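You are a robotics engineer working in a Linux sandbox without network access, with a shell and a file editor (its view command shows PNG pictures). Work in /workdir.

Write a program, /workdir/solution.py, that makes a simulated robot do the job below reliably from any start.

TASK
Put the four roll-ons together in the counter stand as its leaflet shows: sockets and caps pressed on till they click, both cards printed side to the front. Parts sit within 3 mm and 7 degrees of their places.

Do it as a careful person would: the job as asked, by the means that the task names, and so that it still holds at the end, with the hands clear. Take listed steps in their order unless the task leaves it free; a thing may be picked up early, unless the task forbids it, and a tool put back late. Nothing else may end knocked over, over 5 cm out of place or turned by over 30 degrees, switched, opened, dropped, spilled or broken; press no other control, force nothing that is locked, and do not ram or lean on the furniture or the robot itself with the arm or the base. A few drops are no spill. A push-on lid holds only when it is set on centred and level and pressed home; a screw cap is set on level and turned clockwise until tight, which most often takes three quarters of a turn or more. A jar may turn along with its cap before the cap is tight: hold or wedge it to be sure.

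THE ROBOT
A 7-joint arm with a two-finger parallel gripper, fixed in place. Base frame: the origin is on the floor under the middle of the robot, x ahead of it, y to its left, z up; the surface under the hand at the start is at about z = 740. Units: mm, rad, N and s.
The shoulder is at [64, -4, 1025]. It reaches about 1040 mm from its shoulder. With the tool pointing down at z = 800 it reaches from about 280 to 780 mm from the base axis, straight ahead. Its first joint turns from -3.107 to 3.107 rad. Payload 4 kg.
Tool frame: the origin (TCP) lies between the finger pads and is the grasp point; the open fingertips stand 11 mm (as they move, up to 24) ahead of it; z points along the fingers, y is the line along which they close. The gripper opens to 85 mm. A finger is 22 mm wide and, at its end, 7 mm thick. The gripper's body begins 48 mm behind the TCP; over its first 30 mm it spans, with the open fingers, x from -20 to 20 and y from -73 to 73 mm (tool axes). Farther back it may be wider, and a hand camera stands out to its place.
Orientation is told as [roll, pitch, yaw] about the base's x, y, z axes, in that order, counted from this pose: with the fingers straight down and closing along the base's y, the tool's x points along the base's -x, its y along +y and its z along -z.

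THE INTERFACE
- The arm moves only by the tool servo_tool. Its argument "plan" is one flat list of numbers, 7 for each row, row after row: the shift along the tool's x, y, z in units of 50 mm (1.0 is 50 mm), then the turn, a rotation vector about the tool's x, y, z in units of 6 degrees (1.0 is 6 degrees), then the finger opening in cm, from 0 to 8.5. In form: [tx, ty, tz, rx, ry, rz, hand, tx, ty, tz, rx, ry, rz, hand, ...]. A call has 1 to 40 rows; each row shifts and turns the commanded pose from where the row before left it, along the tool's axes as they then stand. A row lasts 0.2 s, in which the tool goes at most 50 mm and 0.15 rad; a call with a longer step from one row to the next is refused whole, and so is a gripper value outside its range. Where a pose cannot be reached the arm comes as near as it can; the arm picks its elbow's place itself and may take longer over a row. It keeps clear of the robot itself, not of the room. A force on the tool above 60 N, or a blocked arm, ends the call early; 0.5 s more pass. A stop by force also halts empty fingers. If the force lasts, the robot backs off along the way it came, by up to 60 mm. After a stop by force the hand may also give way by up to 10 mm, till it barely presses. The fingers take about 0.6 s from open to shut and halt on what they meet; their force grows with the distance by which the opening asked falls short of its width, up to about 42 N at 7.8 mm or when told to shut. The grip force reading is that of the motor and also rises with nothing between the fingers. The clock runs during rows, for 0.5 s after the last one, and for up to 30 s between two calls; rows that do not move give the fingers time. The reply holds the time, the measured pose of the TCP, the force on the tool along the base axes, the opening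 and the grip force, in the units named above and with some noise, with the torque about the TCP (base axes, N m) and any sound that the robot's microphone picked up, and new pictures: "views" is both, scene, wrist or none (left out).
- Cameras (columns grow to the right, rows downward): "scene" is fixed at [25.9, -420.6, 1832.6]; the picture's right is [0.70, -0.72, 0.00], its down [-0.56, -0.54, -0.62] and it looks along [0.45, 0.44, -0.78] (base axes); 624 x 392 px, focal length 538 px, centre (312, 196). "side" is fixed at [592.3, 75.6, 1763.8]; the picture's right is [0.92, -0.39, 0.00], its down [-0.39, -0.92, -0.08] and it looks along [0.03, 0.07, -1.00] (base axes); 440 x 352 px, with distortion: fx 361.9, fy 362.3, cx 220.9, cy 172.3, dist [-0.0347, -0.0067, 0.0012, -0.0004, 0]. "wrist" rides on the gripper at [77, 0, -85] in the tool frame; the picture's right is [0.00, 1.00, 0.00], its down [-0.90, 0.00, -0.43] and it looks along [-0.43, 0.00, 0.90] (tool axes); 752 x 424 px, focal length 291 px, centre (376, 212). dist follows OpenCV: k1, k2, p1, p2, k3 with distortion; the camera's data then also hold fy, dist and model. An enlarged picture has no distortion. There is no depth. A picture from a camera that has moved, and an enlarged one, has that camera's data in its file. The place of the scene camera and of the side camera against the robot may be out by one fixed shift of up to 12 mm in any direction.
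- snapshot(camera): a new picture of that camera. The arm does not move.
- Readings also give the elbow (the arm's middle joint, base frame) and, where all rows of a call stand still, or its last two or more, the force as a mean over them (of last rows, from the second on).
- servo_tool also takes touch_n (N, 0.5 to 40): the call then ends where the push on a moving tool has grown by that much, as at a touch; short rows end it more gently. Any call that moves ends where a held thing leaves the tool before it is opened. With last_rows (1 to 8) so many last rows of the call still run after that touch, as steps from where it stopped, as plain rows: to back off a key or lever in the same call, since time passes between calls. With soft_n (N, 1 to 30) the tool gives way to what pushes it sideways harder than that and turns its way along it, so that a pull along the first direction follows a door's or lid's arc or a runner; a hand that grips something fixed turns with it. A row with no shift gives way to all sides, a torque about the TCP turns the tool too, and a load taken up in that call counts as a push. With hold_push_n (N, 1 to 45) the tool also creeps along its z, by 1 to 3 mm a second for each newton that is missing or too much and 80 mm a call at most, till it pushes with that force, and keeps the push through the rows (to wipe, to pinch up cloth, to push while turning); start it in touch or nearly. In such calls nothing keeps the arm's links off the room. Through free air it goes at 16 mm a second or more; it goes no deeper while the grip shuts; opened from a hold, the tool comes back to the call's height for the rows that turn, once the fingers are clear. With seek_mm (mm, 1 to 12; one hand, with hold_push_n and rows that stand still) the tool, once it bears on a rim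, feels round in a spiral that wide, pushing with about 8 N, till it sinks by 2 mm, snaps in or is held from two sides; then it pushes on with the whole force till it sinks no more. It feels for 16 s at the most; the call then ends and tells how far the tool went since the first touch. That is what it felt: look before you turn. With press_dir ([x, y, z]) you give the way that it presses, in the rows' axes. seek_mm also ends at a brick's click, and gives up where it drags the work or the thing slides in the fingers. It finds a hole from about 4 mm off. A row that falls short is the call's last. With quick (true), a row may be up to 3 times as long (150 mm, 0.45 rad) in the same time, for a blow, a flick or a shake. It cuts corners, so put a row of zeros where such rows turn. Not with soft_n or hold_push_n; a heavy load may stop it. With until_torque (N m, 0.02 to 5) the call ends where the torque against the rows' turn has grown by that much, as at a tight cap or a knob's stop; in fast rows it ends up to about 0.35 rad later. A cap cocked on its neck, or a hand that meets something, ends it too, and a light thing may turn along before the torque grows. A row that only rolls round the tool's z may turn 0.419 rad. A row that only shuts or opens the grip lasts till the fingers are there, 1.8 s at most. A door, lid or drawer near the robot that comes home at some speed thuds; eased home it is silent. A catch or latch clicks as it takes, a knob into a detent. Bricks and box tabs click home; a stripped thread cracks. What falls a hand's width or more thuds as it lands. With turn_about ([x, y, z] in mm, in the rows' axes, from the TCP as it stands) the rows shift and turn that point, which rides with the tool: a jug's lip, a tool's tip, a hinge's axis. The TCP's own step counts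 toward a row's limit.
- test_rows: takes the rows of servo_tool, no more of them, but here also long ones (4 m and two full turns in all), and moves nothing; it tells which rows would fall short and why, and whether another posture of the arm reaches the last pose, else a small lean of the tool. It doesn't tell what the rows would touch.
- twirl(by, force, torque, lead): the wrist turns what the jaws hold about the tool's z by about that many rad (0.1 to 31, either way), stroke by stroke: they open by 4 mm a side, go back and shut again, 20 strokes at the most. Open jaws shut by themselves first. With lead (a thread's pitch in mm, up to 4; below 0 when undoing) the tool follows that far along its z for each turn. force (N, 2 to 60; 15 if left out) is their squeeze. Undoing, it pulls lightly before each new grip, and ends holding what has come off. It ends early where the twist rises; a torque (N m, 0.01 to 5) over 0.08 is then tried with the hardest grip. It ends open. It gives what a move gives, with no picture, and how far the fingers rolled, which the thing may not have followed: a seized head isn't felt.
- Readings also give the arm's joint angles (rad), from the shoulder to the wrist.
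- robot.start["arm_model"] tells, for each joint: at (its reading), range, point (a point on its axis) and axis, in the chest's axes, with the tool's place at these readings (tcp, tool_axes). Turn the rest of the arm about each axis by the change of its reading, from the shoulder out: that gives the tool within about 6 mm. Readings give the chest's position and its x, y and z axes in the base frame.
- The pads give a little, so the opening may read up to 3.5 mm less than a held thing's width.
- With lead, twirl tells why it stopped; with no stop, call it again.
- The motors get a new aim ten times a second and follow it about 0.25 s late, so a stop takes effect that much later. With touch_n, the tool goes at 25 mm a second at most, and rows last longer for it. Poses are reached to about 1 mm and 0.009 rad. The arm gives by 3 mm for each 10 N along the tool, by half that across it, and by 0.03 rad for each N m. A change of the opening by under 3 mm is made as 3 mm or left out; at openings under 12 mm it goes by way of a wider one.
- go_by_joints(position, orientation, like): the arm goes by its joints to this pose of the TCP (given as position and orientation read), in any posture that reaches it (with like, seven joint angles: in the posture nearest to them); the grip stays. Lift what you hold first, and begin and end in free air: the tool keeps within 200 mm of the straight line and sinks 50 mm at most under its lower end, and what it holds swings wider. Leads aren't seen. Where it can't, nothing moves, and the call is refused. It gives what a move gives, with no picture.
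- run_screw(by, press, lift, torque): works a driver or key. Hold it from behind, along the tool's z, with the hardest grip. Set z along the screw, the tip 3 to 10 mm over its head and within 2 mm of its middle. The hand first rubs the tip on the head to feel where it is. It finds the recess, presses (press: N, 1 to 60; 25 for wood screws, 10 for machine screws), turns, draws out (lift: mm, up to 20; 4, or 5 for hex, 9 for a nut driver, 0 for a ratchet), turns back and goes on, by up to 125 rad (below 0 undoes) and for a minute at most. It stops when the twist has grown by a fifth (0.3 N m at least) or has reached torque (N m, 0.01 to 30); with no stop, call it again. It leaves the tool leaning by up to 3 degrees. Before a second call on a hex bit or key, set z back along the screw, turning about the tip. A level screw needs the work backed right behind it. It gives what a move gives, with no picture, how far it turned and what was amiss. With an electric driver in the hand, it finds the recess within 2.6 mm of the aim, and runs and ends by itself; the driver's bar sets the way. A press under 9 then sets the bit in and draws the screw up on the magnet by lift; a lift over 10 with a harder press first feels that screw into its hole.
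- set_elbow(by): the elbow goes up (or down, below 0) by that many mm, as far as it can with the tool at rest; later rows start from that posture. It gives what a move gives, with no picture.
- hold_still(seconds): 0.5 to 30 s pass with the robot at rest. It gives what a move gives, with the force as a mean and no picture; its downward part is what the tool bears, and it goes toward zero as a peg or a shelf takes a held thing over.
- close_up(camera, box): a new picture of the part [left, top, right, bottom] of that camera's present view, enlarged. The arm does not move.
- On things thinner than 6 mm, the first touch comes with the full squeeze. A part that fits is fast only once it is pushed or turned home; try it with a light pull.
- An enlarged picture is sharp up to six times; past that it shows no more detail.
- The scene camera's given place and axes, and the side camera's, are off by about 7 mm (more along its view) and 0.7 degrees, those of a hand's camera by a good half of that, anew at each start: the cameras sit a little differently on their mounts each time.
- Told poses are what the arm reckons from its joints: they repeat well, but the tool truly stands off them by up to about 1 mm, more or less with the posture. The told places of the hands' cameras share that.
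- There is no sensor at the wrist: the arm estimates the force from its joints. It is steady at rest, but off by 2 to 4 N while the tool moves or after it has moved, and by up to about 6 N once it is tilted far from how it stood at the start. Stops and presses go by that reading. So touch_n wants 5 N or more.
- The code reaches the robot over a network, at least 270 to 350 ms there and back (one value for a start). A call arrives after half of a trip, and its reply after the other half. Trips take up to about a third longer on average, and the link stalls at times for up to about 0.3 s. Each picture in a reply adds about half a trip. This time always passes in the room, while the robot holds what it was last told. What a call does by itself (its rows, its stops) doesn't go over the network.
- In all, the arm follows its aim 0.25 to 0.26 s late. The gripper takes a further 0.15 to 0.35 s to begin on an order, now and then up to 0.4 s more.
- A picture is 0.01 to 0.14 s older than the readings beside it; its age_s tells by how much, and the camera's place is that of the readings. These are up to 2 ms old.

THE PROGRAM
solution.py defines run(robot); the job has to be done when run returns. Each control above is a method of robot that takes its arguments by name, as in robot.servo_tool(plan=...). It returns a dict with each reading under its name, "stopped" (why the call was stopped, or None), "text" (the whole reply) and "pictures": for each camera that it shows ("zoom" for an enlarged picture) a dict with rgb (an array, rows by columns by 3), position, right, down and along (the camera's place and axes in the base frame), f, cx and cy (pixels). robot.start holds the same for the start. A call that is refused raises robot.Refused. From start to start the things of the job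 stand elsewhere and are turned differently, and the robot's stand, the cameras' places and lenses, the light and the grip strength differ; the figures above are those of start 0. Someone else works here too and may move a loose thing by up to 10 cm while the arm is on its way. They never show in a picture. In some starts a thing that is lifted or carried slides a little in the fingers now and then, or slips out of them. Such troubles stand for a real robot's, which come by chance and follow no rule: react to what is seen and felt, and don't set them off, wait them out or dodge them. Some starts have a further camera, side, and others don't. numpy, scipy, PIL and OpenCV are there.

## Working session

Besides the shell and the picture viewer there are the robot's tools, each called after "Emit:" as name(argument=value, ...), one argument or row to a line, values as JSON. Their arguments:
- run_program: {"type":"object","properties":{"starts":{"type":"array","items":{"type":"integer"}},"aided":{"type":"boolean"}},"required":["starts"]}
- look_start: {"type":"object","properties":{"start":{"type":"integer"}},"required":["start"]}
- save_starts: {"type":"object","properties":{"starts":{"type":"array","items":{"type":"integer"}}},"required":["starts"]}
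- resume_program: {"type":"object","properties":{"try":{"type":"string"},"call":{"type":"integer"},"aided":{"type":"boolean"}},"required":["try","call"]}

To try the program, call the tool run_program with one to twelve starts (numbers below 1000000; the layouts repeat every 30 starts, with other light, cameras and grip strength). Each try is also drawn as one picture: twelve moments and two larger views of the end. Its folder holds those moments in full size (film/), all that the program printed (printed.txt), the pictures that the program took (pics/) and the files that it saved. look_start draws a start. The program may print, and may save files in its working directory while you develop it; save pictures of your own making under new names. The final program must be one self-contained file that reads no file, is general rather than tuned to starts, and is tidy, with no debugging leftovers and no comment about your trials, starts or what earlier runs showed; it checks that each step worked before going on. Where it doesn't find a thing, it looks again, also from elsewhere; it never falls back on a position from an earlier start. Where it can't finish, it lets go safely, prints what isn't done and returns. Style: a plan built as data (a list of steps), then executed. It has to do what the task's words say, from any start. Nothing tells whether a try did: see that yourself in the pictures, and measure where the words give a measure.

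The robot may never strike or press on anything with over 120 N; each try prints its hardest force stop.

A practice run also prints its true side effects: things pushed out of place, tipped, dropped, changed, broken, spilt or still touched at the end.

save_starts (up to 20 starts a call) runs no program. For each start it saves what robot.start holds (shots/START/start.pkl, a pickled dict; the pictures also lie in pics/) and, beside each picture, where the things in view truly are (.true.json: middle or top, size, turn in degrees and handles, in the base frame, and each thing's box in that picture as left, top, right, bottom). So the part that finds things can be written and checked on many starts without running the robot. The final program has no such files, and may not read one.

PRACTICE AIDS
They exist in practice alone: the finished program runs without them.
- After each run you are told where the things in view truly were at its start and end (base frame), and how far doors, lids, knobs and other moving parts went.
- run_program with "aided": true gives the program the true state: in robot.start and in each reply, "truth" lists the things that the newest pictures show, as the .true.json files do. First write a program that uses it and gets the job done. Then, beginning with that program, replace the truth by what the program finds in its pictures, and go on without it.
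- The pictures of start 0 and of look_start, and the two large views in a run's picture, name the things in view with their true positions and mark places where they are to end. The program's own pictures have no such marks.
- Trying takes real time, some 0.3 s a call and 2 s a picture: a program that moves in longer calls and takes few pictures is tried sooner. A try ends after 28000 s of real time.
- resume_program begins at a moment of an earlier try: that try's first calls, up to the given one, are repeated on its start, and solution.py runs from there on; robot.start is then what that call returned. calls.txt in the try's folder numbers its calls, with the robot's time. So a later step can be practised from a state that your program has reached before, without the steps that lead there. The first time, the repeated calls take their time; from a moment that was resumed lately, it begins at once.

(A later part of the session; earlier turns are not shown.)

```bash
cd /workdir; cat dev/src/70_job*
```

```text
# ---------------------------------------------------------------- doing the job

HOME = tool_frame((550, 40, 1060), -np.pi, (0.36, 0))
ATTEMPTS = 6
UPRIGHT = 2.2  # how far a card's top may be off its place
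PRESSING = 22  # the opening at which both fingertips bear on a socket's rim


class Trouble(Exception):
    """Something did not go as planned."""


class Job:
    def __init__(self, robot):
        self.arm, self.bench = Arm(robot), Bench()
        self.held = self.grip = self.in_hand = None
        self.grips, self.astray = {}, {}

    # -------- getting about

    def travel(self, goal):
        """Takes the hand, with what it holds, to the goal by the safest short route."""
        arm, points = self.arm, hand_points(round(self.grip.width if self.held else self.arm.opening))
        if self.held:
            points = np.vstack([points, apply(self.in_hand, self.held.shape.surface)])
        best = (np.inf,)
        for effort, route in sorted(routes(arm.aim, goal), key=lambda r: r[0]):
            if effort < best[0]:
                poses = between(arm.aim, route, 30, arm.roll)
                cost = effort + self.bench.risk(poses, points).sum() + 50 * sum(not reachable(p, 0.5) for p in poses)
                best = (cost, route) if cost < best[0] else best
        note('travel', round(best[0], 1), len(best[1]), goal[:3, 3], np.degrees(attitude(goal)[3:]))
        if not arm.move(*best[1], step=22 if self.held else 45, **({'touch_n': 15} if best[0] > 40 else {})):
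            raise Trouble(f'the hand did not get where it was sent ({arm.stopped})')
        arm.raise_elbow()

    def go_home(self):
        arm = self.arm
        arm.raise_elbow()
        arm.move(raised(arm.aim, max(0, 1000 - arm.aim[2, 3])), HOME)
        arm.open_to(85)
        arm.raise_elbow()
        arm.unwind()

    # -------- looking

    def look(self):
        view = self.arm.view()
        self.bench.carve(view)
        return view

    def look_round(self, target, radius):
        """Enlarged pictures of a spot from up to three sides."""
        bench, views = self.bench, []
        spots = [(unit(eye - target), bench.openness(target, eye), pose) for eye, pose in vantages(target)
                 if bench.risk([pose], hand_points(85))[0] < 3]
        if not spots:
            raise Trouble('no room to look at a part')
        self.arm.open_to(85)
        for _ in range(min(3, len(spots))):
            taken = [unit(view.pose[:3, 3] - target) for view in views]
            self.travel(max(spots, key=lambda s: s[1] * min([0.6] + [length(s[0] - way) for way in taken]))[2])
            views.append(self.arm.view(target, radius))
        return views

    def survey(self, attempt):
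        """Pictures of the whole table; each attempt takes them from other places."""
        arm, bench = self.arm, self.bench
        self.go_home()
        views = [arm.view()]
        arm.camera.table_colour = table_colour(views[0].rgb) if not bench.built else arm.camera.table_colour
        bench.carve(views[0])
        shift = 45 * np.sin(2.0 * attempt)
        for x, z, lean, way in ((490, 1050, 0.15, 1), (660, 1050, 0.44, -1), (760, 1010, 0.65, 1)):
            right, left = max(100 - bench.edges[2], -300), bench.edges[0] - 100 - abs(shift) / 2
            for y in (np.linspace(right, left, 4) + shift * np.array([1, 1, 1, 0]))[::way]:
                poses = [tool_frame((x - back, y, z - 15 * (attempt % 3)), -np.pi, (lean, 0)) for back in range(0, 200, 25)]
                for pose in [pose for pose in poses if reachable(pose)][:1]:
                    if not arm.move(pose) and arm.stopped:
                        raise Trouble(f'the hand was stopped as it looked round ({arm.stopped})')
                    arm.raise_elbow()
                    views.append(self.look())
        return views

    def prepare(self, attempt):
        """Finds the stand, calibrates the camera on it and finds the parts."""
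        arm, bench = self.arm, self.bench
        bench.built.clear()
        views = self.survey(attempt)
        places = candidates(STAND, views, bench.level)
        if not places or places[0][0] < 0.7:
            raise Trouble('no stand in sight')
        stand = bench.built['stand'] = Thing(STAND, places[0][1])
        close = []
        for offset, spin, lean in (((0, 0, 160), -0.5, 0), ((-20, 0, 160), -1, 0.4), ((0, 0, 160), -1.5, 0)):
            self.travel(tool_frame(stand.pose[:3, 3] + offset, spin * np.pi, (lean, 0)))
            close += [arm.view(), arm.view(stand.middle, 110)]
        found = calibrate(arm.camera, stand.pose, close[::2] + close[1::2] + views)
        if found.share < 0.75:
            raise Trouble('the stand does not look as expected')
        stand.pose, bench.level = found.pose, found.pose[2, 3]
        bench.take_stock(list(HANDLING), views + close[::2])

    def inspect_card(self, card):
        """Measures a card in its rack and tells its printed side."""
        views, blockers = self.look_round(card.middle, card.size + 25), self.bench.blockers(card)
        found = fit(Racked(card.shape), card.pose, views, (6, 6, 3, 0.05, 0, 0.05), (8, 5, 3, 1.5, 0.8), blockers)
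        note('card', round(found.share, 2), found.seen, (inverse(card.pose) @ found.pose)[:3, 3], found.pose[:3, 3], np.degrees(turn_of(found.pose)))
        side = print_side(Thing(card.shape, found.pose), views, blockers)
        if found.share < 0.55 or side == 0:
            raise self.lost(card, 'is not where it was')
        card.pose = found.pose @ frame(turn=np.pi * Z * (side < 0))
        self.look()

    def check_stand(self):
        """Follows the stand, and all that is built on it, to where the hand's camera sees it."""
        bench, stand = self.bench, self.bench.built['stand']
        blockers = bench.blockers(stand) + Thing(self.held.shape, self.arm.pose @ self.in_hand).solids
        found = fit(STAND, stand.pose, [self.arm.view()], (2, 2, 0, 0, 0, 0.01), (4, 2, 1, 0.6), blockers)
        note('stand', round(found.share, 2), found.seen, (inverse(stand.pose) @ found.pose)[:2, 3])
        if found.share < 0.35:
            raise Trouble('the stand is not where it was')
        bench.move_stand(found.pose)

    # -------- taking a part

    def choose(self, things, grips, placings):
        """The part, the grip on it and the part's goal that leave the hand most room.

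        placings(grip) lists the poses in which the tool could let go, with their costs.
        """
        known, best = {}, (1000,)
        for grip, thing in itertools.product(sorted(grips, key=lambda g: g.cost), things):
            poses = [grip.on(thing), above(grip.on(thing), grip.rise)] if grip.cost < best[0] else []
            if poses and all(map(reachable, poses)):
                cost = grip.cost + self.bench.risk(poses, hand_points(grip.opening), [thing, *self.bench.stacked(thing.pose)]).max()
                kind = tuple(np.round(grip.pose[2] if thing.shape.turned else grip.pose, 3).flat)
                if cost < best[0] and kind not in known:
                    known[kind] = placings(grip)
                for risk, goal in known[kind] if cost < best[0] else []:
                    total = cost + risk + 0.3 * abs(attitude(goal)[3] - attitude(poses[0])[3])
                    if total < best[0]:
                        best = (total, thing, grip, goal @ inverse(grip.pose))
        if len(best) == 1:
            raise Trouble('no such part can be reached')
        note('choose', round(best[0], 1), best[1].pose[:3, 3], np.degrees(attitude(best[2].on(best[1]))[3:]), best[2].width, round(np.degrees(best[2].tip)))
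        return best[1:]

    def holding(self):
        return self.held is not None and abs(self.arm.width - self.grip.width) < min(4, self.grip.width / 2)

    def check_grip(self):
        """Measures how the held part sits in the fingers; a tall one may have slid a good way down."""
        arm, shape = self.arm, self.held.shape
        if not self.holding():
            raise Trouble(f'the {shape.name} is not in the fingers')
        view = arm.view(Thing(shape, arm.pose @ self.in_hand).middle, self.held.size + 10)
        fits = {slide: fit(shape, raised(view.tool @ inverse(self.grip.pose), -slide), [view], (3, 1, 3, 0.01, 0.06, 0.01),
                           (8, 5, 3, 1.5, 0.8, 0.5), about=view.tool @ frame(15 * Z))
                for slide in ((0, 8, 16, 24) if shape.height > 30 else (0,))}
        found = fits[max(fits, key=lambda slide: fits[slide].share - slide / 80)]
        note('grip', round(found.share, 2), found.seen, (inverse(view.tool) @ found.pose @ self.grip.pose)[:3, 3], np.degrees(turn_of(inverse(view.tool) @ found.pose @ self.grip.pose)), [round(float(f.share) * 100) for f in fits.values()])
        if found.share > 0.45:
            self.in_hand = inverse(view.tool) @ found.pose

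    def lost(self, thing, why):
        """Gives up what is known of a part's place; returns the trouble to raise."""
        self.astray[thing.shape] = thing.middle
        self.bench.loose = [t for t in self.bench.loose if t is not thing]
        return Trouble(f'the {thing.shape.name} {why}')

    def locate(self, thing, views):
        """Measures a loose part where it is thought to be."""
        shape = thing.shape
        spread = (0.5 if shape.flat else 6, 6, 4 * (shape is BALL), 0.05 * shape.flat, 0,
                  0.05 * (not shape.turned or not thing.upright))
        blockers = self.bench.blockers(thing, *self.bench.stacked(thing.pose))
        starts = [thing.pose @ frame(x * X) for x in ((0, -54, 54) if shape is PLATE else (0,))]
        found = best_of(fit(Racked(shape) if shape.flat else shape, start, views, spread, blockers=blockers,
                            about=frame(start[:3, 3], heading(start) * Z)) for start in starts)
        note('found', round(found.share, 2), found.seen, (inverse(thing.pose) @ found.pose)[:3, 3])
        return found

    def take(self, thing, grip):
        """Looks at the part from just above, or else from round about; then grips it and lifts it."""
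        arm, bench, shape = self.arm, self.bench, thing.shape
        arm.open_to(grip.opening)
        self.travel(above(grip.on(thing), grip.rise))
        found = self.locate(thing, [self.look(), arm.view(thing.middle, thing.size + 10)])
        if found.seen < 60 or found.share < 0.5:
            found = self.locate(thing, self.look_round(thing.middle, thing.size + 25))
            arm.open_to(grip.opening)
            self.travel(above(grip.on(thing), grip.rise))
        if found.share < 0.5 or length((found.pose - thing.pose)[:3, 3]) > 15:
            raise self.lost(thing, 'is not where it was')
        thing.pose = found.pose
        goal = grip.on(thing)
        arm.move(above(goal, grip.rise - 7), goal, step=5, touch_n=8)
        if length((arm.pose - goal)[:3, 3]) > 2.5:
            arm.move(above(goal, grip.rise))
            raise self.lost(thing, 'has something in the way of the fingers')
        for opening in range(grip.opening - 12, 8, -8) if grip.tip else ():
            arm.open_to(opening)
        arm.open_to(0)
        bench.loose.remove(thing)
        self.held, self.grip = thing, grip._replace(pose=grip.pose @ inverse(goal) @ arm.pose)
        self.grips[shape], self.in_hand = grip, inverse(self.grip.pose)
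        if not arm.move(above(goal, grip.rise), step=10):
            raise Trouble(f'the {shape.name} did not come up ({arm.stopped})')
        self.check_grip()

    def tool_for(self, pose):
        """Where the tool is when the held part has this pose."""
        return pose @ inverse(self.in_hand)

    def release(self, way):
        arm = self.arm
        arm.open_to(self.grip.width + (20 if self.held.shape is PLATE else 10))
        self.held = None
        arm.move(shifted(arm.aim, self.grip.rise * way), step=10)

    # -------- setting a part in

    def seat_of(self, step, turn=0):
        return self.bench.built[step.on].pose @ frame(step.at, turn * Z)

    def entry(self, step, turn, gap):
        """The part's pose on its way in, gap mm from home."""
        how = HANDLING[step.shape]
        return self.seat_of(step, turn) @ frame(how.depth * Z / 2, how.lean * X) @ frame((gap - how.depth / 2) * Z)

    def gap(self, step):
        return (inverse(self.entry(step, 0, 0)) @ self.arm.pose @ self.in_hand)[2, 3]

    def seatings(self, step, leaving, grip):
        """The tool's poses at which a part so held can be set in, with their risks once the leaving parts are gone."""
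        poses = [self.entry(step, turn, 0) @ grip.pose for turn in turns(step.shape)
                 if all(reachable(self.entry(step, turn, gap) @ grip.pose) for gap in (0, HANDLING[step.shape].depth + 20))]
        under = self.bench.stacked(self.seat_of(step)) + leaving
        return list(zip(self.bench.risk(poses, hand_points(round(grip.width + 10)), under), poses)) if poses else []

    def insert(self, step, turn):
        """Lowers the held part into its seat, trying a little aside where it meets an edge."""
        arm, how = self.arm, HANDLING[step.shape]
        self.travel(self.tool_for(self.entry(step, turn, how.depth + 20)))
        self.check_stand()
        for aside in [0 * X, 0 * X, *1.5 * direction(np.radians([0, 180, 90, 270, 45, 225, 135, 315]))]:
            self.check_grip()
            (start, _), *way = [(self.tool_for(self.entry(step, turn, 0) @ frame(aside) @ pose), force) for pose, force in way_in(step.shape)]
            arm.move(start, step=10)
            for pose, force in way:
                if not arm.move(pose, step=3, touch_n=force) and arm.stopped:
                    break
            note('gap', round(self.gap(step), 1), (inverse(self.entry(step, turn, 0)) @ arm.pose @ self.in_hand)[:2, 3])
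            if self.gap(step) < how.slack and self.holding():
                return
            arm.move(start, step=10)
        raise Trouble(f'the {step.shape.name} does not go in')

    def press(self, step):
        """Presses a seated part home with the fingertips. If it does not click, it counts as loose again."""
        arm, bench, thing = self.arm, self.bench, self.bench.built[step.name]
        top = apply(thing.pose, (thing.shape.height + fingertip(PRESSING)) * Z)
        poses = [pose for pose in (tool_frame(top, spin) for spin in turns(thing.shape)) if reachable(pose)]
        if poses:
            costs = bench.risk(poses, hand_points(PRESSING), bench.stacked(thing.pose))
            pose = poses[np.argmin(costs + [abs(attitude(p)[3] - attitude(arm.aim)[3]) for p in poses])]
            arm.open_to(PRESSING)
            self.travel(raised(pose, 10))
            arm.move(raised(pose, -4), step=3, touch_n=6)
            note('top', (arm.pose - pose)[:3, 3])
            arm.press(HANDLING[thing.shape].press)
        if not arm.clicked():
            bench.loose.append(bench.built.pop(step.name))
            raise Trouble(f'the {thing.shape.name} does not click')

    def looks(self, thing):
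        """Pictures of a part: first from where the hand is, if that is near, then from round about."""
        if length(self.arm.pose[:3, 3] - thing.middle) < 150:
            yield [self.arm.view(thing.middle, thing.size + 10)]
        with suppress(Trouble):
            yield self.look_round(thing.middle, thing.size + 15)

    def check_seated(self, step, turn=0):
        """Measures the part in its seat and enters it as built. A ball is measured by its socket."""
        bench, shape, seat = self.bench, step.shape, self.seat_of(step, turn)
        thing = bench.built[step.name] = Thing(shape, seat)
        model, place = (SOCKET, bench.built[step.on].pose) if shape is BALL else (shape, seat)
        blockers = [s for t in bench.things(thing) if t.distance(thing.middle) > 4 for s in t.solids]
        for views in self.looks(thing):
            found = fit(model, place, views, (1.5, 1.5, 1.5, 0, 0, 0.01 * (not shape.turned)),
                        (3, 1.5, 0.8, 0.5 if len(views) == 1 else 1), blockers)
            off = (inverse(place) @ found.pose)[:3, 3]
            note('seated', round(found.share, 2), found.seen, off, np.degrees(turn_of(inverse(place) @ found.pose)))
            if length(off) < 3.5 and (holds_ball(found.pose, views) if shape is BALL else found.share > 0.5):
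                thing.pose = seat @ frame(off * [1, 1, 0])
                return
            if self.arm.clicked():
                return
        del bench.built[step.name]
        raise self.lost(thing, 'is not in its seat')

    def check_card(self, step):
        """Measures a card in its slot and enters it as built; returns how far its top leans to the back.

        Seen edge on from near by it only shows its lean. One that rests on a corner counts as loose again.
        """
        bench, shape, seat = self.bench, step.shape, self.seat_of(step)
        card = bench.built[step.name] = Thing(shape, seat)
        for views in self.looks(card):
            whole, cocked = len(views) > 1, HANDLING[shape].depth / (2 * shape.half)
            starts = [seat @ frame(turn=lean / shape.height * X) @ frame(abs(skew) * shape.half * Z, skew * Y)
                      for lean in (0, 5, -5) for skew in ((0, cocked, -cocked) if whole else (0,))]
            spread, reaches = (1.5 + 4 * whole, 0.5, 1.5, 0.1, 0.03 * whole, 0.01), (8, 5) * whole + (3, 1.5, 0.8, 0.6)
            found = max((fit(shape, start, views, spread, reaches, bench.blockers(card)) for start in starts), key=merit)
            off = inverse(seat) @ found.pose
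            top = apply(off, shape.height * Z)[1]
            note('slotted', round(found.share, 2), found.seen, off[:3, 3], np.degrees(turn_of(off)), 'top', round(top, 1))
            if found.share > 0.5 and (whole or abs(top) > UPRIGHT):
                card.pose = found.pose
                if whole and off[2, 3] > 2 and abs(off[2, 0]) > cocked / 3:
                    bench.loose.append(bench.built.pop(step.name))
                    raise Trouble(f'the {shape.name} rests on a corner')
                return top
        del bench.built[step.name]
        raise self.lost(card, 'is not in its slot')

    def fence(self, step, y, z, opening):
        """The tool's pose with the fingertips on both sides of a card, y and z from its top's place."""
        lean = frame(turn=1.35 * HANDLING[step.shape].lean * X) @ frame(turn=self.grips[step.shape].pose[:3, :3])
        return self.seat_of(step) @ frame((0, y, step.shape.height + z)) @ lean @ frame(-fingertip(opening) * Z)

    def stand_up(self, step):
        """Guides a card upright between loose fingers, so that it stands free in its slot.

        The ticket is nudged a little past upright; the tall header card is pinched and set right.
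        """
        arm, shape = self.arm, step.shape
        depth, past = (10, 0) if shape is HEADER else (4, 1.4)
        middle, top = 0.0, -HANDLING[shape].lean
        for _ in range(10):
            if not self.held:
                top = self.check_card(step)
                if abs(top) < UPRIGHT:
                    return
                middle -= 0.3 * past * np.sign(top)
                arm.open_to(16)
                self.travel(self.fence(step, top, 20, 16))
                arm.move(self.fence(step, top, 8, 16), self.fence(step, top, -depth, 16), step=4, touch_n=6)
                if shape is HEADER:
                    arm.open_to(0)
                    arm.move(self.fence(step, 0, -depth, 0), step=1)
            arm.open_to(6)
            self.held = None
            y = middle - past * np.sign(top)
            arm.move(self.fence(step, y, -4, 6), step=1, rest=5)
            arm.move(self.fence(step, y, 6, 6), step=1, rest=0)
            arm.move(self.fence(step, y, 20, 6), step=7, rest=4)
        raise Trouble(f'the {shape.name} leans in its slot')

    def fetch(self, step):
        """Takes a part for the step, first of all one that lies on the stand; returns its turn in the seat."""
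        bench, shape = self.bench, step.shape
        things = [t for t in bench.loose if t.shape is shape]
        for card in things if shape.flat else ():
            self.inspect_card(card)
        in_the_way = [t for t in things if bench.on_stand(t)]
        things = in_the_way or [t for t in things if t.upright] or things
        for _ in range(4):
            if things and not any(t.upright for t in things):
                things = self.turn_over(things[0])
        things = [t for t in things if t.upright]
        thing, grip, goal = self.choose(things, mounting_grips(shape), partial(self.seatings, step, in_the_way))
        self.take(thing, grip)
        return heading(inverse(self.entry(step, 0, 0)) @ goal)

    def mount(self, step, attempt):
        """Does one step of the plan."""
        if attempt:
            self.recover(step, attempt)
        else:
            self.arm.heard.clear()
        if step.name not in self.bench.built:
            turn = 0 if self.held else self.fetch(step)
            self.insert(step, turn)
            if not step.shape.flat:
                self.release(Z)
                self.check_seated(step, turn)
        if HANDLING[step.shape].press and not self.arm.clicked():
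            self.press(step)
        if step.shape.flat:
            self.stand_up(step)

    # -------- getting over troubles

    def set_down(self, pose):
        """Lowers the held part until it stands on what is under it, and lets go."""
        self.travel(self.tool_for(raised(pose, 30)))
        self.check_grip()
        self.arm.move(self.tool_for(raised(pose, 8)), self.tool_for(raised(pose, -6)), step=4, touch_n=6)
        self.release(Z)

    def restings(self, thing, spots, grip):
        """The tool's poses at which a part so held can be put down: upright, or else lying handily."""
        shape, poses, costs = thing.shape, [], []
        tilts = [(a, (a / 0.17) ** 2) for a in degrees(20, 10)] + [(a, 40) for a in np.radians([-90, -80, 80, 90])]
        for spot, spin, (tilt, cost) in itertools.product(spots, degrees(180, 30)[1:], tilts):
            pose = frame(turn=spin * Z) @ frame(turn=tilt * grip.pose[:3, 1])
            foot = apply(pose, shape.height / 2 * Z) * [1, 1, 0] + apply(pose, shape.surface)[:, 2].min() * Z
            tool = shifted(pose, spot - foot) @ grip.pose
            if tool[2, 2] < -0.45 and reachable(tool) and reachable(raised(tool, grip.rise)):
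                poses.append(tool)
                costs.append(cost + 10 * abs(pose[:3, 2] @ direction(bearing(spot))))
        return list(zip(costs + self.bench.risk(poses, hand_points(grip.opening), [thing]), poses)) if poses else []

    def look_for(self, shape, point):
        """The part of this shape near a point, as a list that is empty if there is none."""
        return self.bench.examine(shape, point, self.look_round(point, 65 if shape.turned else 150))

    def turn_over(self, thing):
        """Stands a fallen part up, or at least lays it so that it can be, and looks for it there."""
        _, grip, goal = self.choose([thing], turning_grips(thing), partial(self.restings, thing, self.bench.free_spots(thing)))
        self.take(thing, grip)
        thing.pose, self.astray[thing.shape] = goal, goal[:3, 3]
        self.set_down(goal)
        return self.look_for(thing.shape, thing.middle)

    def free_hand(self):
        """Gets the hand clear, and puts back what it holds unless that is a card."""
        arm = self.arm
        if self.held:
            arm.open_to(0)
            if not self.holding():
                self.astray[self.held.shape], self.held = arm.pose[:3, 3], None
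        arm.move(above(arm.aim, 45), step=10)
        if self.held and not self.held.shape.flat:
            self.astray[self.held.shape] = self.held.middle
            self.set_down(self.held.pose)
        self.travel(HOME)

    def find_stray(self, step, views):
        """Looks for a part that got away: in its seat, wherever its paint shows, and at the other free seats."""
        bench, shape = self.bench, step.shape
        near = self.astray.get(shape, bench.middle)
        free = [s for s in make_plan() if s.shape is shape and s.name not in bench.built]
        seats = [partial(self.check_card if shape.flat else self.check_seated, s) for s in free]
        points = [] if shape.flat else bench.strays(shape, views, near) + [Thing(shape, self.seat_of(s)).middle for s in free]
        spots = [partial(self.look_for, shape, point) for point in points]
        first = int(length((near - self.seat_of(step)[:3, 3])[:2]) < 60)
        for look in seats[:first] + spots[:-len(free)] + seats[first:] + spots[-len(free):]:
            if bench.lacks(shape):
                with suppress(Trouble):
                    look()

    def recover(self, step, attempt):
        """Finds out anew where everything is."""
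        self.free_hand()
        views = [self.arm.view()] if self.held else self.survey(attempt)
        self.bench.follow_stand(views)
        if not self.held:
            self.bench.take_stock([HEADER, TICKET], views)
            if self.bench.lacks(step.shape):
                self.find_stray(step, views)

    def withdraw(self, attempt):
        """Puts down whatever is still held, at last on what is right under it, and takes the hand away."""
        if self.held and attempt > 1:
            self.arm.move(raised(self.arm.aim, self.bench.level - self.arm.aim[2, 3]), step=5, touch_n=6)
            self.release(Z)
        self.free_hand()
        if self.held:
            self.set_down(frame(self.bench.free_spots()[0], heading(self.held.pose) * Z))
            self.travel(HOME)


def persist(robot, name, action):
    """Runs action(attempt) until it gets through; tells whether it did."""
    for attempt in range(ATTEMPTS):
        note('====', name, attempt)
        try:
            action(attempt)
            return True
        except (Trouble, robot.Refused) as trouble:
            note('TROUBLE', trouble)
            print(f'{name}: {trouble}')
    return False


def run(robot):
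    job, plan = Job(robot), make_plan()
    if persist(robot, 'looking round', job.prepare):
        while plan and persist(robot, plan[0].name, partial(job.mount, plan[0])):
            plan.pop(0)
    persist(robot, 'withdrawing', job.withdraw)
    print('Not done: ' + ', '.join(dict.fromkeys(step.name for step in plan)) if plan else 'All steps are done.')
```

```bash
cd /workdir; cat dev/src/50_detect*
```

```text
# ---------------------------------------------------------------- finding things on the table

CELL, RACK_HEIGHT, UNSEEN = 4.0, 31.0, 320.0
GRID = np.stack(np.meshgrid(np.arange(120, 1120, CELL), np.arange(-720, 720, CELL), [0.0], indexing='ij'), -1)[:, :, 0]


def evidence(views, paint, z, excuse):
    """For each cell of the grid at height z, the share of the views in which it has the paint.

    A view in which something else is in the way is excused by that much.
    """
    painted = seen = 0
    for view in views:
        pixels = view.project(GRID + z * Z)
        found, bare, free = (read(mask, pixels) for mask in (view.paints[paint], view.paints['table'], view.free))
        painted, seen = painted + found, seen + excuse * (found + bare) + (1 - excuse) * free
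    return painted / np.maximum(seen, 1.3)


@lru_cache(None)
def stencil(outline, turned, angle):
    """Weights that reward paint within an outline and penalise paint just outside it."""
    size = int((length(np.array(outline)) + 24) / CELL)
    offsets = CELL * np.moveaxis(np.mgrid[-size:size + 1, -size:size + 1, :1], 0, -1)[:, :, 0]
    local = np.abs(apply(frame(turn=-angle * Z), offsets))[..., :2]
    outside = length(local) - outline[0] if turned else (local - outline).max(-1)
    inner, outer = outside < 0, (outside > 8) & (outside < 20)
    return (inner / inner.sum() - outer / outer.sum()).astype(np.float32)


def candidates(shape, views, level, wanted=1.0, height=None, excuse=0.6):
    """The likeliest places of a shape by its paint, as (score, pose); wanted weighs the cells."""
    paint = evidence(views, shape.paint, level + (height or shape.level), excuse * shape.turned)
    angles = [0.0] if shape.turned else np.radians(np.arange(0, 180, 4))
    scores = np.array([cv2.filter2D(paint, -1, stencil(shape.outline, shape.turned, a)) for a in angles])
    best, found = wanted * scores.max(0), []
    while best.max() > 0.2 and len(found) < 7 * shape.count - 2:
        cell = np.unravel_index(best.argmax(), best.shape)
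        found.append((best[cell], frame(GRID[cell] + level * Z, angles[scores[:, cell[0], cell[1]].argmax()] * Z)))
        best[length(GRID - GRID[cell]) < max(24, shape.outline[0] / 2)] = 0
    return found


class Thing:
    def __init__(self, shape, pose):
        self.shape, self.pose = shape, pose

    @property
    def solids(self):
        return [(solid, self.pose) for solid in self.shape.solids]

    @property
    def middle(self):
        return apply(self.pose, self.shape.height / 2 * Z)

    @property
    def size(self):
        return length(np.array([*self.shape.outline, self.shape.height / 2]))

    @property
    def upright(self):
        return not self.shape.turned or tilt_of(self.pose) < 0.3

    def distance(self, points):
        local = apply(inverse(self.pose), points)
        return np.min([solid.distance(local) for solid in self.shape.solids], axis=0)


def showing(shape, place, views):
    """The views in which nothing stands in front of a round part at this place."""
    points = apply(place, ring(shape.level * Z, 0.6 * shape.outline[0])[:, :3])
    return [v for v in views if read(v.paints[shape.paint] + v.paints['table'], v.project(points)[None]).mean() > 0.4]


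def identify(shape, place, views, blockers):
    """The best fit of a shape that stands upright near a place that its paint suggests."""
    if shape.flat:
        starts = [fit(Racked(shape), place @ frame((x, 0, 8)), views, (20, 20, 0, 0.03, 0, 0.3),
                      shape.half / np.array([3, 4.5, 7, 11])).pose for x in (0, -shape.half / 3, shape.half / 3)]
        return best_of(fit(Racked(shape), frame(s[:3, 3], heading(s) * Z), views, (5, 5, 0, 0.03, 0, 0.1), (5, 3, 1.5), blockers)
                       for s in starts)
    if shape.turned:
        views = showing(shape, place, views) or views
    spread = (10, 10, 5 * (shape is BALL), 0, 0, 0.2 * (not shape.turned))
    return fit(shape, place, views, spread, (8, 5, 3, 1.5), blockers)


def painted_middle(spot, paint, views):
    """The middle of the largest body over a spot on the table that has this paint in every view."""
    cells = spot + np.moveaxis(np.mgrid[-36:37:3, -36:37:3, 2:110:3], 0, -1)
    flat = cells.reshape(len(cells), -1, 3)
    painted = sum(read(v.paints[paint], v.project(flat)) for v in views).reshape(cells.shape[:3])
    weight = ndimage.gaussian_filter(painted, 3) * (1 - length((cells - spot)[..., :2]) / 150)
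    body = ndimage.label(weight > 0.75 * weight.max())[0]
    return cells[body == body.flat[weight.argmax()]].mean(0)


def holds_ball(socket, views):
    """A ball is in part as bright as the socket's rim, where an empty socket is darker all over."""
    def light(view, radii):
        points = np.vstack([ring(SOCKET.height * Z, radius)[:, :3] for radius in radii])
        return read(view.colours, view.project(apply(socket, points))[None]).mean(2)
    ratios = [np.percentile(light(view, (3, 6, 9)), 90) / max(np.median(light(view, (13.9,))), 0.01) for view in views]
    note('ball light', len(ratios), round(float(np.median(ratios)), 2))
    return np.median(ratios) > 0.93


def merit(found):
    return (found.share - 0.3) * found.seen ** 0.25


def print_side(card, views, blockers):
    """Above 0 where the print is on the side that the card's pose has it, below 0 where it is not."""
    shape, votes = card.shape, 0
    face = np.stack(np.meshgrid(np.linspace(4 - shape.half, shape.half - 4, 100), 0, np.linspace(25, shape.height - 3, 40)), -1)
    for view in views:
        eye = view.pose[:3, 3]
        facing = -unit(eye - card.middle) @ card.pose[:3, 1]
        points = apply(card.pose, face.reshape(-1, 3) - 1.4 * np.sign(facing) * Y)
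        pixels = view.project(points)[None]
        seen = (read(view.free, pixels)[0] > 0.9) & ~hidden(points, eye, blockers, 2)
        if abs(facing) > 0.25 and seen.mean() > 0.25:
            tints = unit(read(view.colours, pixels)[0][seen])
            printed = np.mean(length(tints - np.median(tints, axis=0)) > 0.12)
            note('print', round(facing, 2), round(seen.mean(), 2), round(printed, 3))
            votes += facing * (1 if printed > 0.025 else -1)
    return votes


def crowding(gaps, wish, softness):
    """The cost of the gaps that each pose leaves, where wish mm would be comfortable."""
    return (np.maximum(wish - gaps.min(1), 0) / softness) ** 2


class Bench:
    """What is known of the table: its edges, the parts, and how high anything else may stand."""
    cells, sides = GRID[::2, ::2], np.array([Y, X, -Y])

    def __init__(self):
        self.level, self.loose, self.built, self.foreign = 740.0, [], {}, None
        self.extents, self.clutter = [], np.full(self.cells.shape[:2], UNSEEN)

    def things(self, *without):
        return [t for t in self.loose + list(self.built.values()) if t not in without]

    def blockers(self, *without):
        return [solid for thing in self.things(*without) for solid in thing.solids]

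    def stacked(self, pose):
        """The round parts that stand on one axis with this place."""
        return [t for t in self.things() if t.shape.turned and length((t.pose - pose)[:2, 3]) < 9]

    def on_stand(self, thing):
        return self.built['stand'].distance(thing.middle * [1, 1, 0] + (self.level + 10) * Z) < 15

    def lacks(self, shape):
        return sum(thing.shape is shape for thing in self.things()) < shape.count

    def carve(self, view):
        """Wherever the table shows, nothing stands in the line of sight."""
        patches = ndimage.label(cv2.erode(cv2.medianBlur(view.paints['table'], 3), np.ones((5, 5))))[0]
        areas = np.bincount(patches.ravel(), patches.ravel() > 0)
        table = (areas > max(areas.max() / 5, 4000))[patches].astype(np.float32)
        for z in np.arange(0, min(UNSEEN, view.pose[2, 3] - self.level - 50), 10):
            free = read(table, view.project(self.cells + (self.level + z) * Z)) > 0.5
            self.clutter[free] = np.minimum(self.clutter[free], z)
        bare = view.on_level(np.argwhere(table)[:, ::-1], self.level)
        self.extents.append((bare[length(bare - view.pose[:3, 3]) < 650] @ self.sides.T).max(0, initial=0))
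        self.edges = np.array([np.percentile(e[e > e.max() - 40], 70) for e in np.transpose(self.extents)])
        self.account_for(self.things())

    def account_for(self, things):
        """What stands where these parts are is no clutter."""
        for thing in things:
            berth, height = (50, RACK_HEIGHT) if thing.shape.flat and thing in self.loose else (16, 0)
            near = thing.distance(self.cells + thing.middle[2] * Z) < berth
            self.clutter[near] = np.minimum(self.clutter[near], height)
        vars(self).pop('room', None)

    @property
    def top(self):
        """Which cells of the fine grid are on the table."""
        return (self.from_walls(GRID) > 10) & (GRID[..., 0] > self.cells[self.clutter == 0, 0].min() + 20)

    @property
    def middle(self):
        return np.array([480, (self.edges[0] - 400) / 2, self.level])

    def from_walls(self, points):
        """The distance from the walls that may rise just behind the table's edges."""
        return (self.edges + 8 - points @ self.sides.T).min(-1)

    @cached_property
    def room(self):
        """The distance to the clutter from each point of a grid over the table; negative within it."""
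        heights = np.where(self.clutter < UNSEEN, self.clutter, np.inf)
        solid = np.where(self.from_walls(self.cells) < 25, 0, heights)[..., None] > 2 * CELL * np.arange(60) + CELL
        return 2 * CELL * np.where(solid, 0.5 - ndimage.distance_transform_edt(solid),
                                   ndimage.distance_transform_edt(~solid) - 0.5)

    def from_clutter(self, points):
        cells = np.moveaxis((points - self.cells[0, 0] - self.level * Z) / (2 * CELL), -1, 0)
        return ndimage.map_coordinates(self.room, cells, order=1, mode='nearest')

    def risk(self, poses, points, without=()):
        """For each pose, how badly the points carried by it crowd what is on the table."""
        points = np.array([apply(pose, points) for pose in poses])
        risk = crowding(self.from_clutter(points), 14, 6)
        firm = [(points[..., 2] - self.level, 7, 2), (self.from_walls(points), 14, 4)]
        for thing in self.things(*without):
            near = length(points - thing.middle) < thing.size + 25
            if near.any():
                firm.append((np.full(near.shape, np.inf), 14, 4))
                firm[-1][0][near] = thing.distance(points[near])
        return risk + sum(crowding(gaps, *ease) + 1000 * (gaps.min(1) < 1) for gaps, *ease in firm)

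    def openness(self, target, eye):
        """1 where nothing stands between a spot and the eye, less otherwise."""
        line = np.linspace(target + 45 * unit(eye - target), eye, 30)
        others = [solid for t in self.things() if t.distance(target) > 5 for solid in t.solids]
        blocked = self.from_clutter(line).min() < 0 or hidden(target[None], eye, others, 5)[0]
        return 0.2 if blocked else 1

    def free_spots(self, *without):
        """Places on the table with room round them, near and far and on either side; the roomiest first."""
        found = []
        for x, y in itertools.product((-110, 20, 130, 240), (-280, 0)):
            spots = self.middle + np.mgrid[x:x + 61:15, y:y + 281:20, :1].reshape(3, -1).T
            around = self.from_clutter(spots[:, None] + ring(10 * Z, 40, step=20)[:, :3]).min(1) + 40
            room = np.min([around, self.from_walls(spots) / 2] + [t.distance(spots) for t in self.things(*without)], axis=0)
            found.append((room.max(), spots[room.argmax()]))
        found.sort(key=lambda f: -f[0])
        return [spot for room, spot in found if room >= min(50, found[0][0])]

    def move_stand(self, pose):
        move = pose @ inverse(self.built['stand'].pose)
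        for thing in self.built.values():
            thing.pose = move @ thing.pose

    def follow_stand(self, views):
        """Finds the stand again, with all that is built on it."""
        stand = self.built['stand']
        load = [(solid, inverse(stand.pose) @ t.pose) for t in self.built.values() if t is not stand for solid in t.shape.solids]
        places = [p @ frame(turn=a * Z) for _, p in candidates(STAND, views, self.level) for a in (0, np.pi)]
        starts = [stand.pose] + [fit(Deck(), p, views, SLIDE_AND_TURN, (16, 10, 6, 3)).pose for p in places]
        found = best_of(fit(STAND, s, views, SLIDE_AND_TURN, (3, 1.5, 0.8), [(solid, s @ T) for solid, T in load]) for s in starts)
        note('follow', round(found.share, 2), found.seen, (inverse(stand.pose) @ found.pose)[:2, 3])
        if found.share > 0.6:
            self.move_stand(found.pose)

    def confirms(self, thing, views):
        found = identify(thing.shape, thing.pose, views, self.blockers(thing, *self.stacked(thing.pose)))
        if found.share < 0.5: note('   unsure', thing.shape.name, thing.middle, round(found.share, 2), found.seen, (found.pose - thing.pose)[:3, 3])
        return found.share > 0.35 and length((found.pose - thing.pose)[:3, 3]) < 6

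    def take_stock(self, shapes, views):
        """Looks anew for the loose parts of these shapes, checks that the others are in their places, and maps the clutter."""
        self.loose = [t for t in self.loose if (self.on_stand(t) if t.shape in shapes else self.confirms(t, views))]
        self.search(shapes, views)
        self.extents, self.clutter[:] = [], UNSEEN
        for view in views:
            self.carve(view)
        if self.foreign is None:
            self.foreign = cv2.resize(self.clutter, GRID.shape[1::-1]) > RACK_HEIGHT
        note('stock', len(self.loose), self.edges, sorted((t.shape.name[:2], *t.pose[:2, 3].round().astype(int).tolist()) for t in self.loose))

    def unexplained(self, shape, views):
        """The views without the known parts that could be taken for this shape."""
        alike = [t for t in self.things() if t.shape.turned and t.shape.coat == shape.coat]
        return [view.without([solid for thing in alike for solid in thing.solids]) for view in views]

    def strays(self, shape, views, near):
        """The spots whose paint may be that of a part gone astray near a point, the likeliest first."""
        views = self.unexplained(shape, views)
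        wanted = self.top * (1 - 0.5 * self.foreign) / (1 + length((GRID - near)[..., :2]) / 600)
        looks = [(shape, shape.level)] + [(BALL if shape is BOTTLE else shape, z) for z in (12, 24, 40, 60, 85)]
        found = [(score, place[:3, 3] + min(z, 85 if look is not BOTTLE else 32) * Z) for look, z in looks
                 for score, place in candidates(look, views, self.level, wanted, z, 0.2)]
        points = []
        for score, point in sorted(found, key=lambda f: -f[0]):
            if len(points) < 5 and all(length((point - other)[:2]) > 30 for other in points):
                note('   stray', shape.name, round(score, 2), point)
                points.append(point)
        return points

    def guesses(self, shape, point, views):
        """Lists of poses for the middle of a part near a point: the likely ones, then others on all sides."""
        if not shape.turned:
            yield [raised(place, z) for z in (8, 24, 40, 56) for _, place in
                   candidates(shape, views, self.level, length((GRID - point)[..., :2]) < 60, z)]
            return
        middle = painted_middle(point * [1, 1, 0] + self.level * Z, shape.coat, views)
        level = [] if shape is BALL else direction(degrees(180, 30)[1:])
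        standing = [identify(shape, frame(p * [1, 1, 0] + self.level * Z), views, []).pose for p in (point, middle)]
        yield ([raised(pose, shape.height / 2) for pose in standing] + [along(p, way) for p in (point, middle) for way in (Z, -Z)]
               + [along(middle, np.cos(up) * way + np.sin(up) * Z) for up in degrees(50, 50) for way in level])
        yield [along(middle + aside, way) for aside in shape.radius * direction(degrees(180, 60)[1:]) for way in (Z, -Z, *level)]

    def examine(self, shape, point, views):
        """Enters the part of this shape that lies near a point in whatever way; returns a list of what it entered."""
        views, centre = self.unexplained(shape, views), frame(shape.height / 2 * Z)
        spread = np.array([10, 10, 8, 0.3, 0.3, 0.2 * (not shape.turned)]) * ((1, 1, 1, 0, 0, 0) if shape is BALL else 1)
        reaches = (14, 8, 5, 3, 2) if shape is BOTTLE else (8, 5, 3, 2)
        for starts in self.guesses(shape, point, views):
            rough = sorted((fit(shape, start @ inverse(centre), views, spread, reaches, about=start) for start in starts), key=merit)
            fine = [fit(shape, f.pose, views, 0.4 * spread, (3, 2, 1.2, 0.8), about=f.pose @ centre) for f in rough[-8:]]
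            for f in sorted(fine, key=merit)[::-1][:2]: note('      ', round(f.share, 2), f.seen, round(merit(f), 1), Thing(shape, f.pose).middle, f.pose[:3, 2].round(2).tolist())
            best = max(fine, key=merit, default=None)
            if best and merit(best) > 0.95:
                pose = best.pose
                if tilt_of(pose) < 0.05:
                    pose = frame(pose[:3, 3], heading(pose) * Z)
                    pose[2, 3] = max(pose[2, 3], self.level)
                self.loose.append(Thing(shape, along(pose[:3, 3], pose[:3, 2]) if shape.turned else pose))
                self.account_for(self.loose[-1:])
                return self.loose[-1:]
        return []

    def search(self, shapes, views):
        """Finds the loose parts of these shapes that stand upright, the large and plain ones first."""
        for paint in ('green', 'yellow', 'dark', 'orange', 'white'):
            found = []
            for shape in [s for s in shapes if s.paint == paint and self.lacks(s)]:
                for score, place in candidates(shape, views, self.level, self.top):
                    best = identify(shape, place, views, self.blockers())
                    if best.share > 0.45 and best.seen > 40:
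                        found.append((score * best.share * min(best.seen, 200) ** 0.5, Thing(shape, best.pose)))
            for score, thing in sorted(found, key=lambda f: -f[0]):
                spot = thing.middle * [1, 1, 0] + (self.level + 12) * Z
                if self.lacks(thing.shape) and all(t.distance(spot) > 5 for t in self.things()):
                    self.loose.append(thing)
                    thing.score = score  # note
                elif all(t.distance(spot) > 5 for t in self.things()): note('   spare', thing.shape.name, spot, round(score, 1))
```

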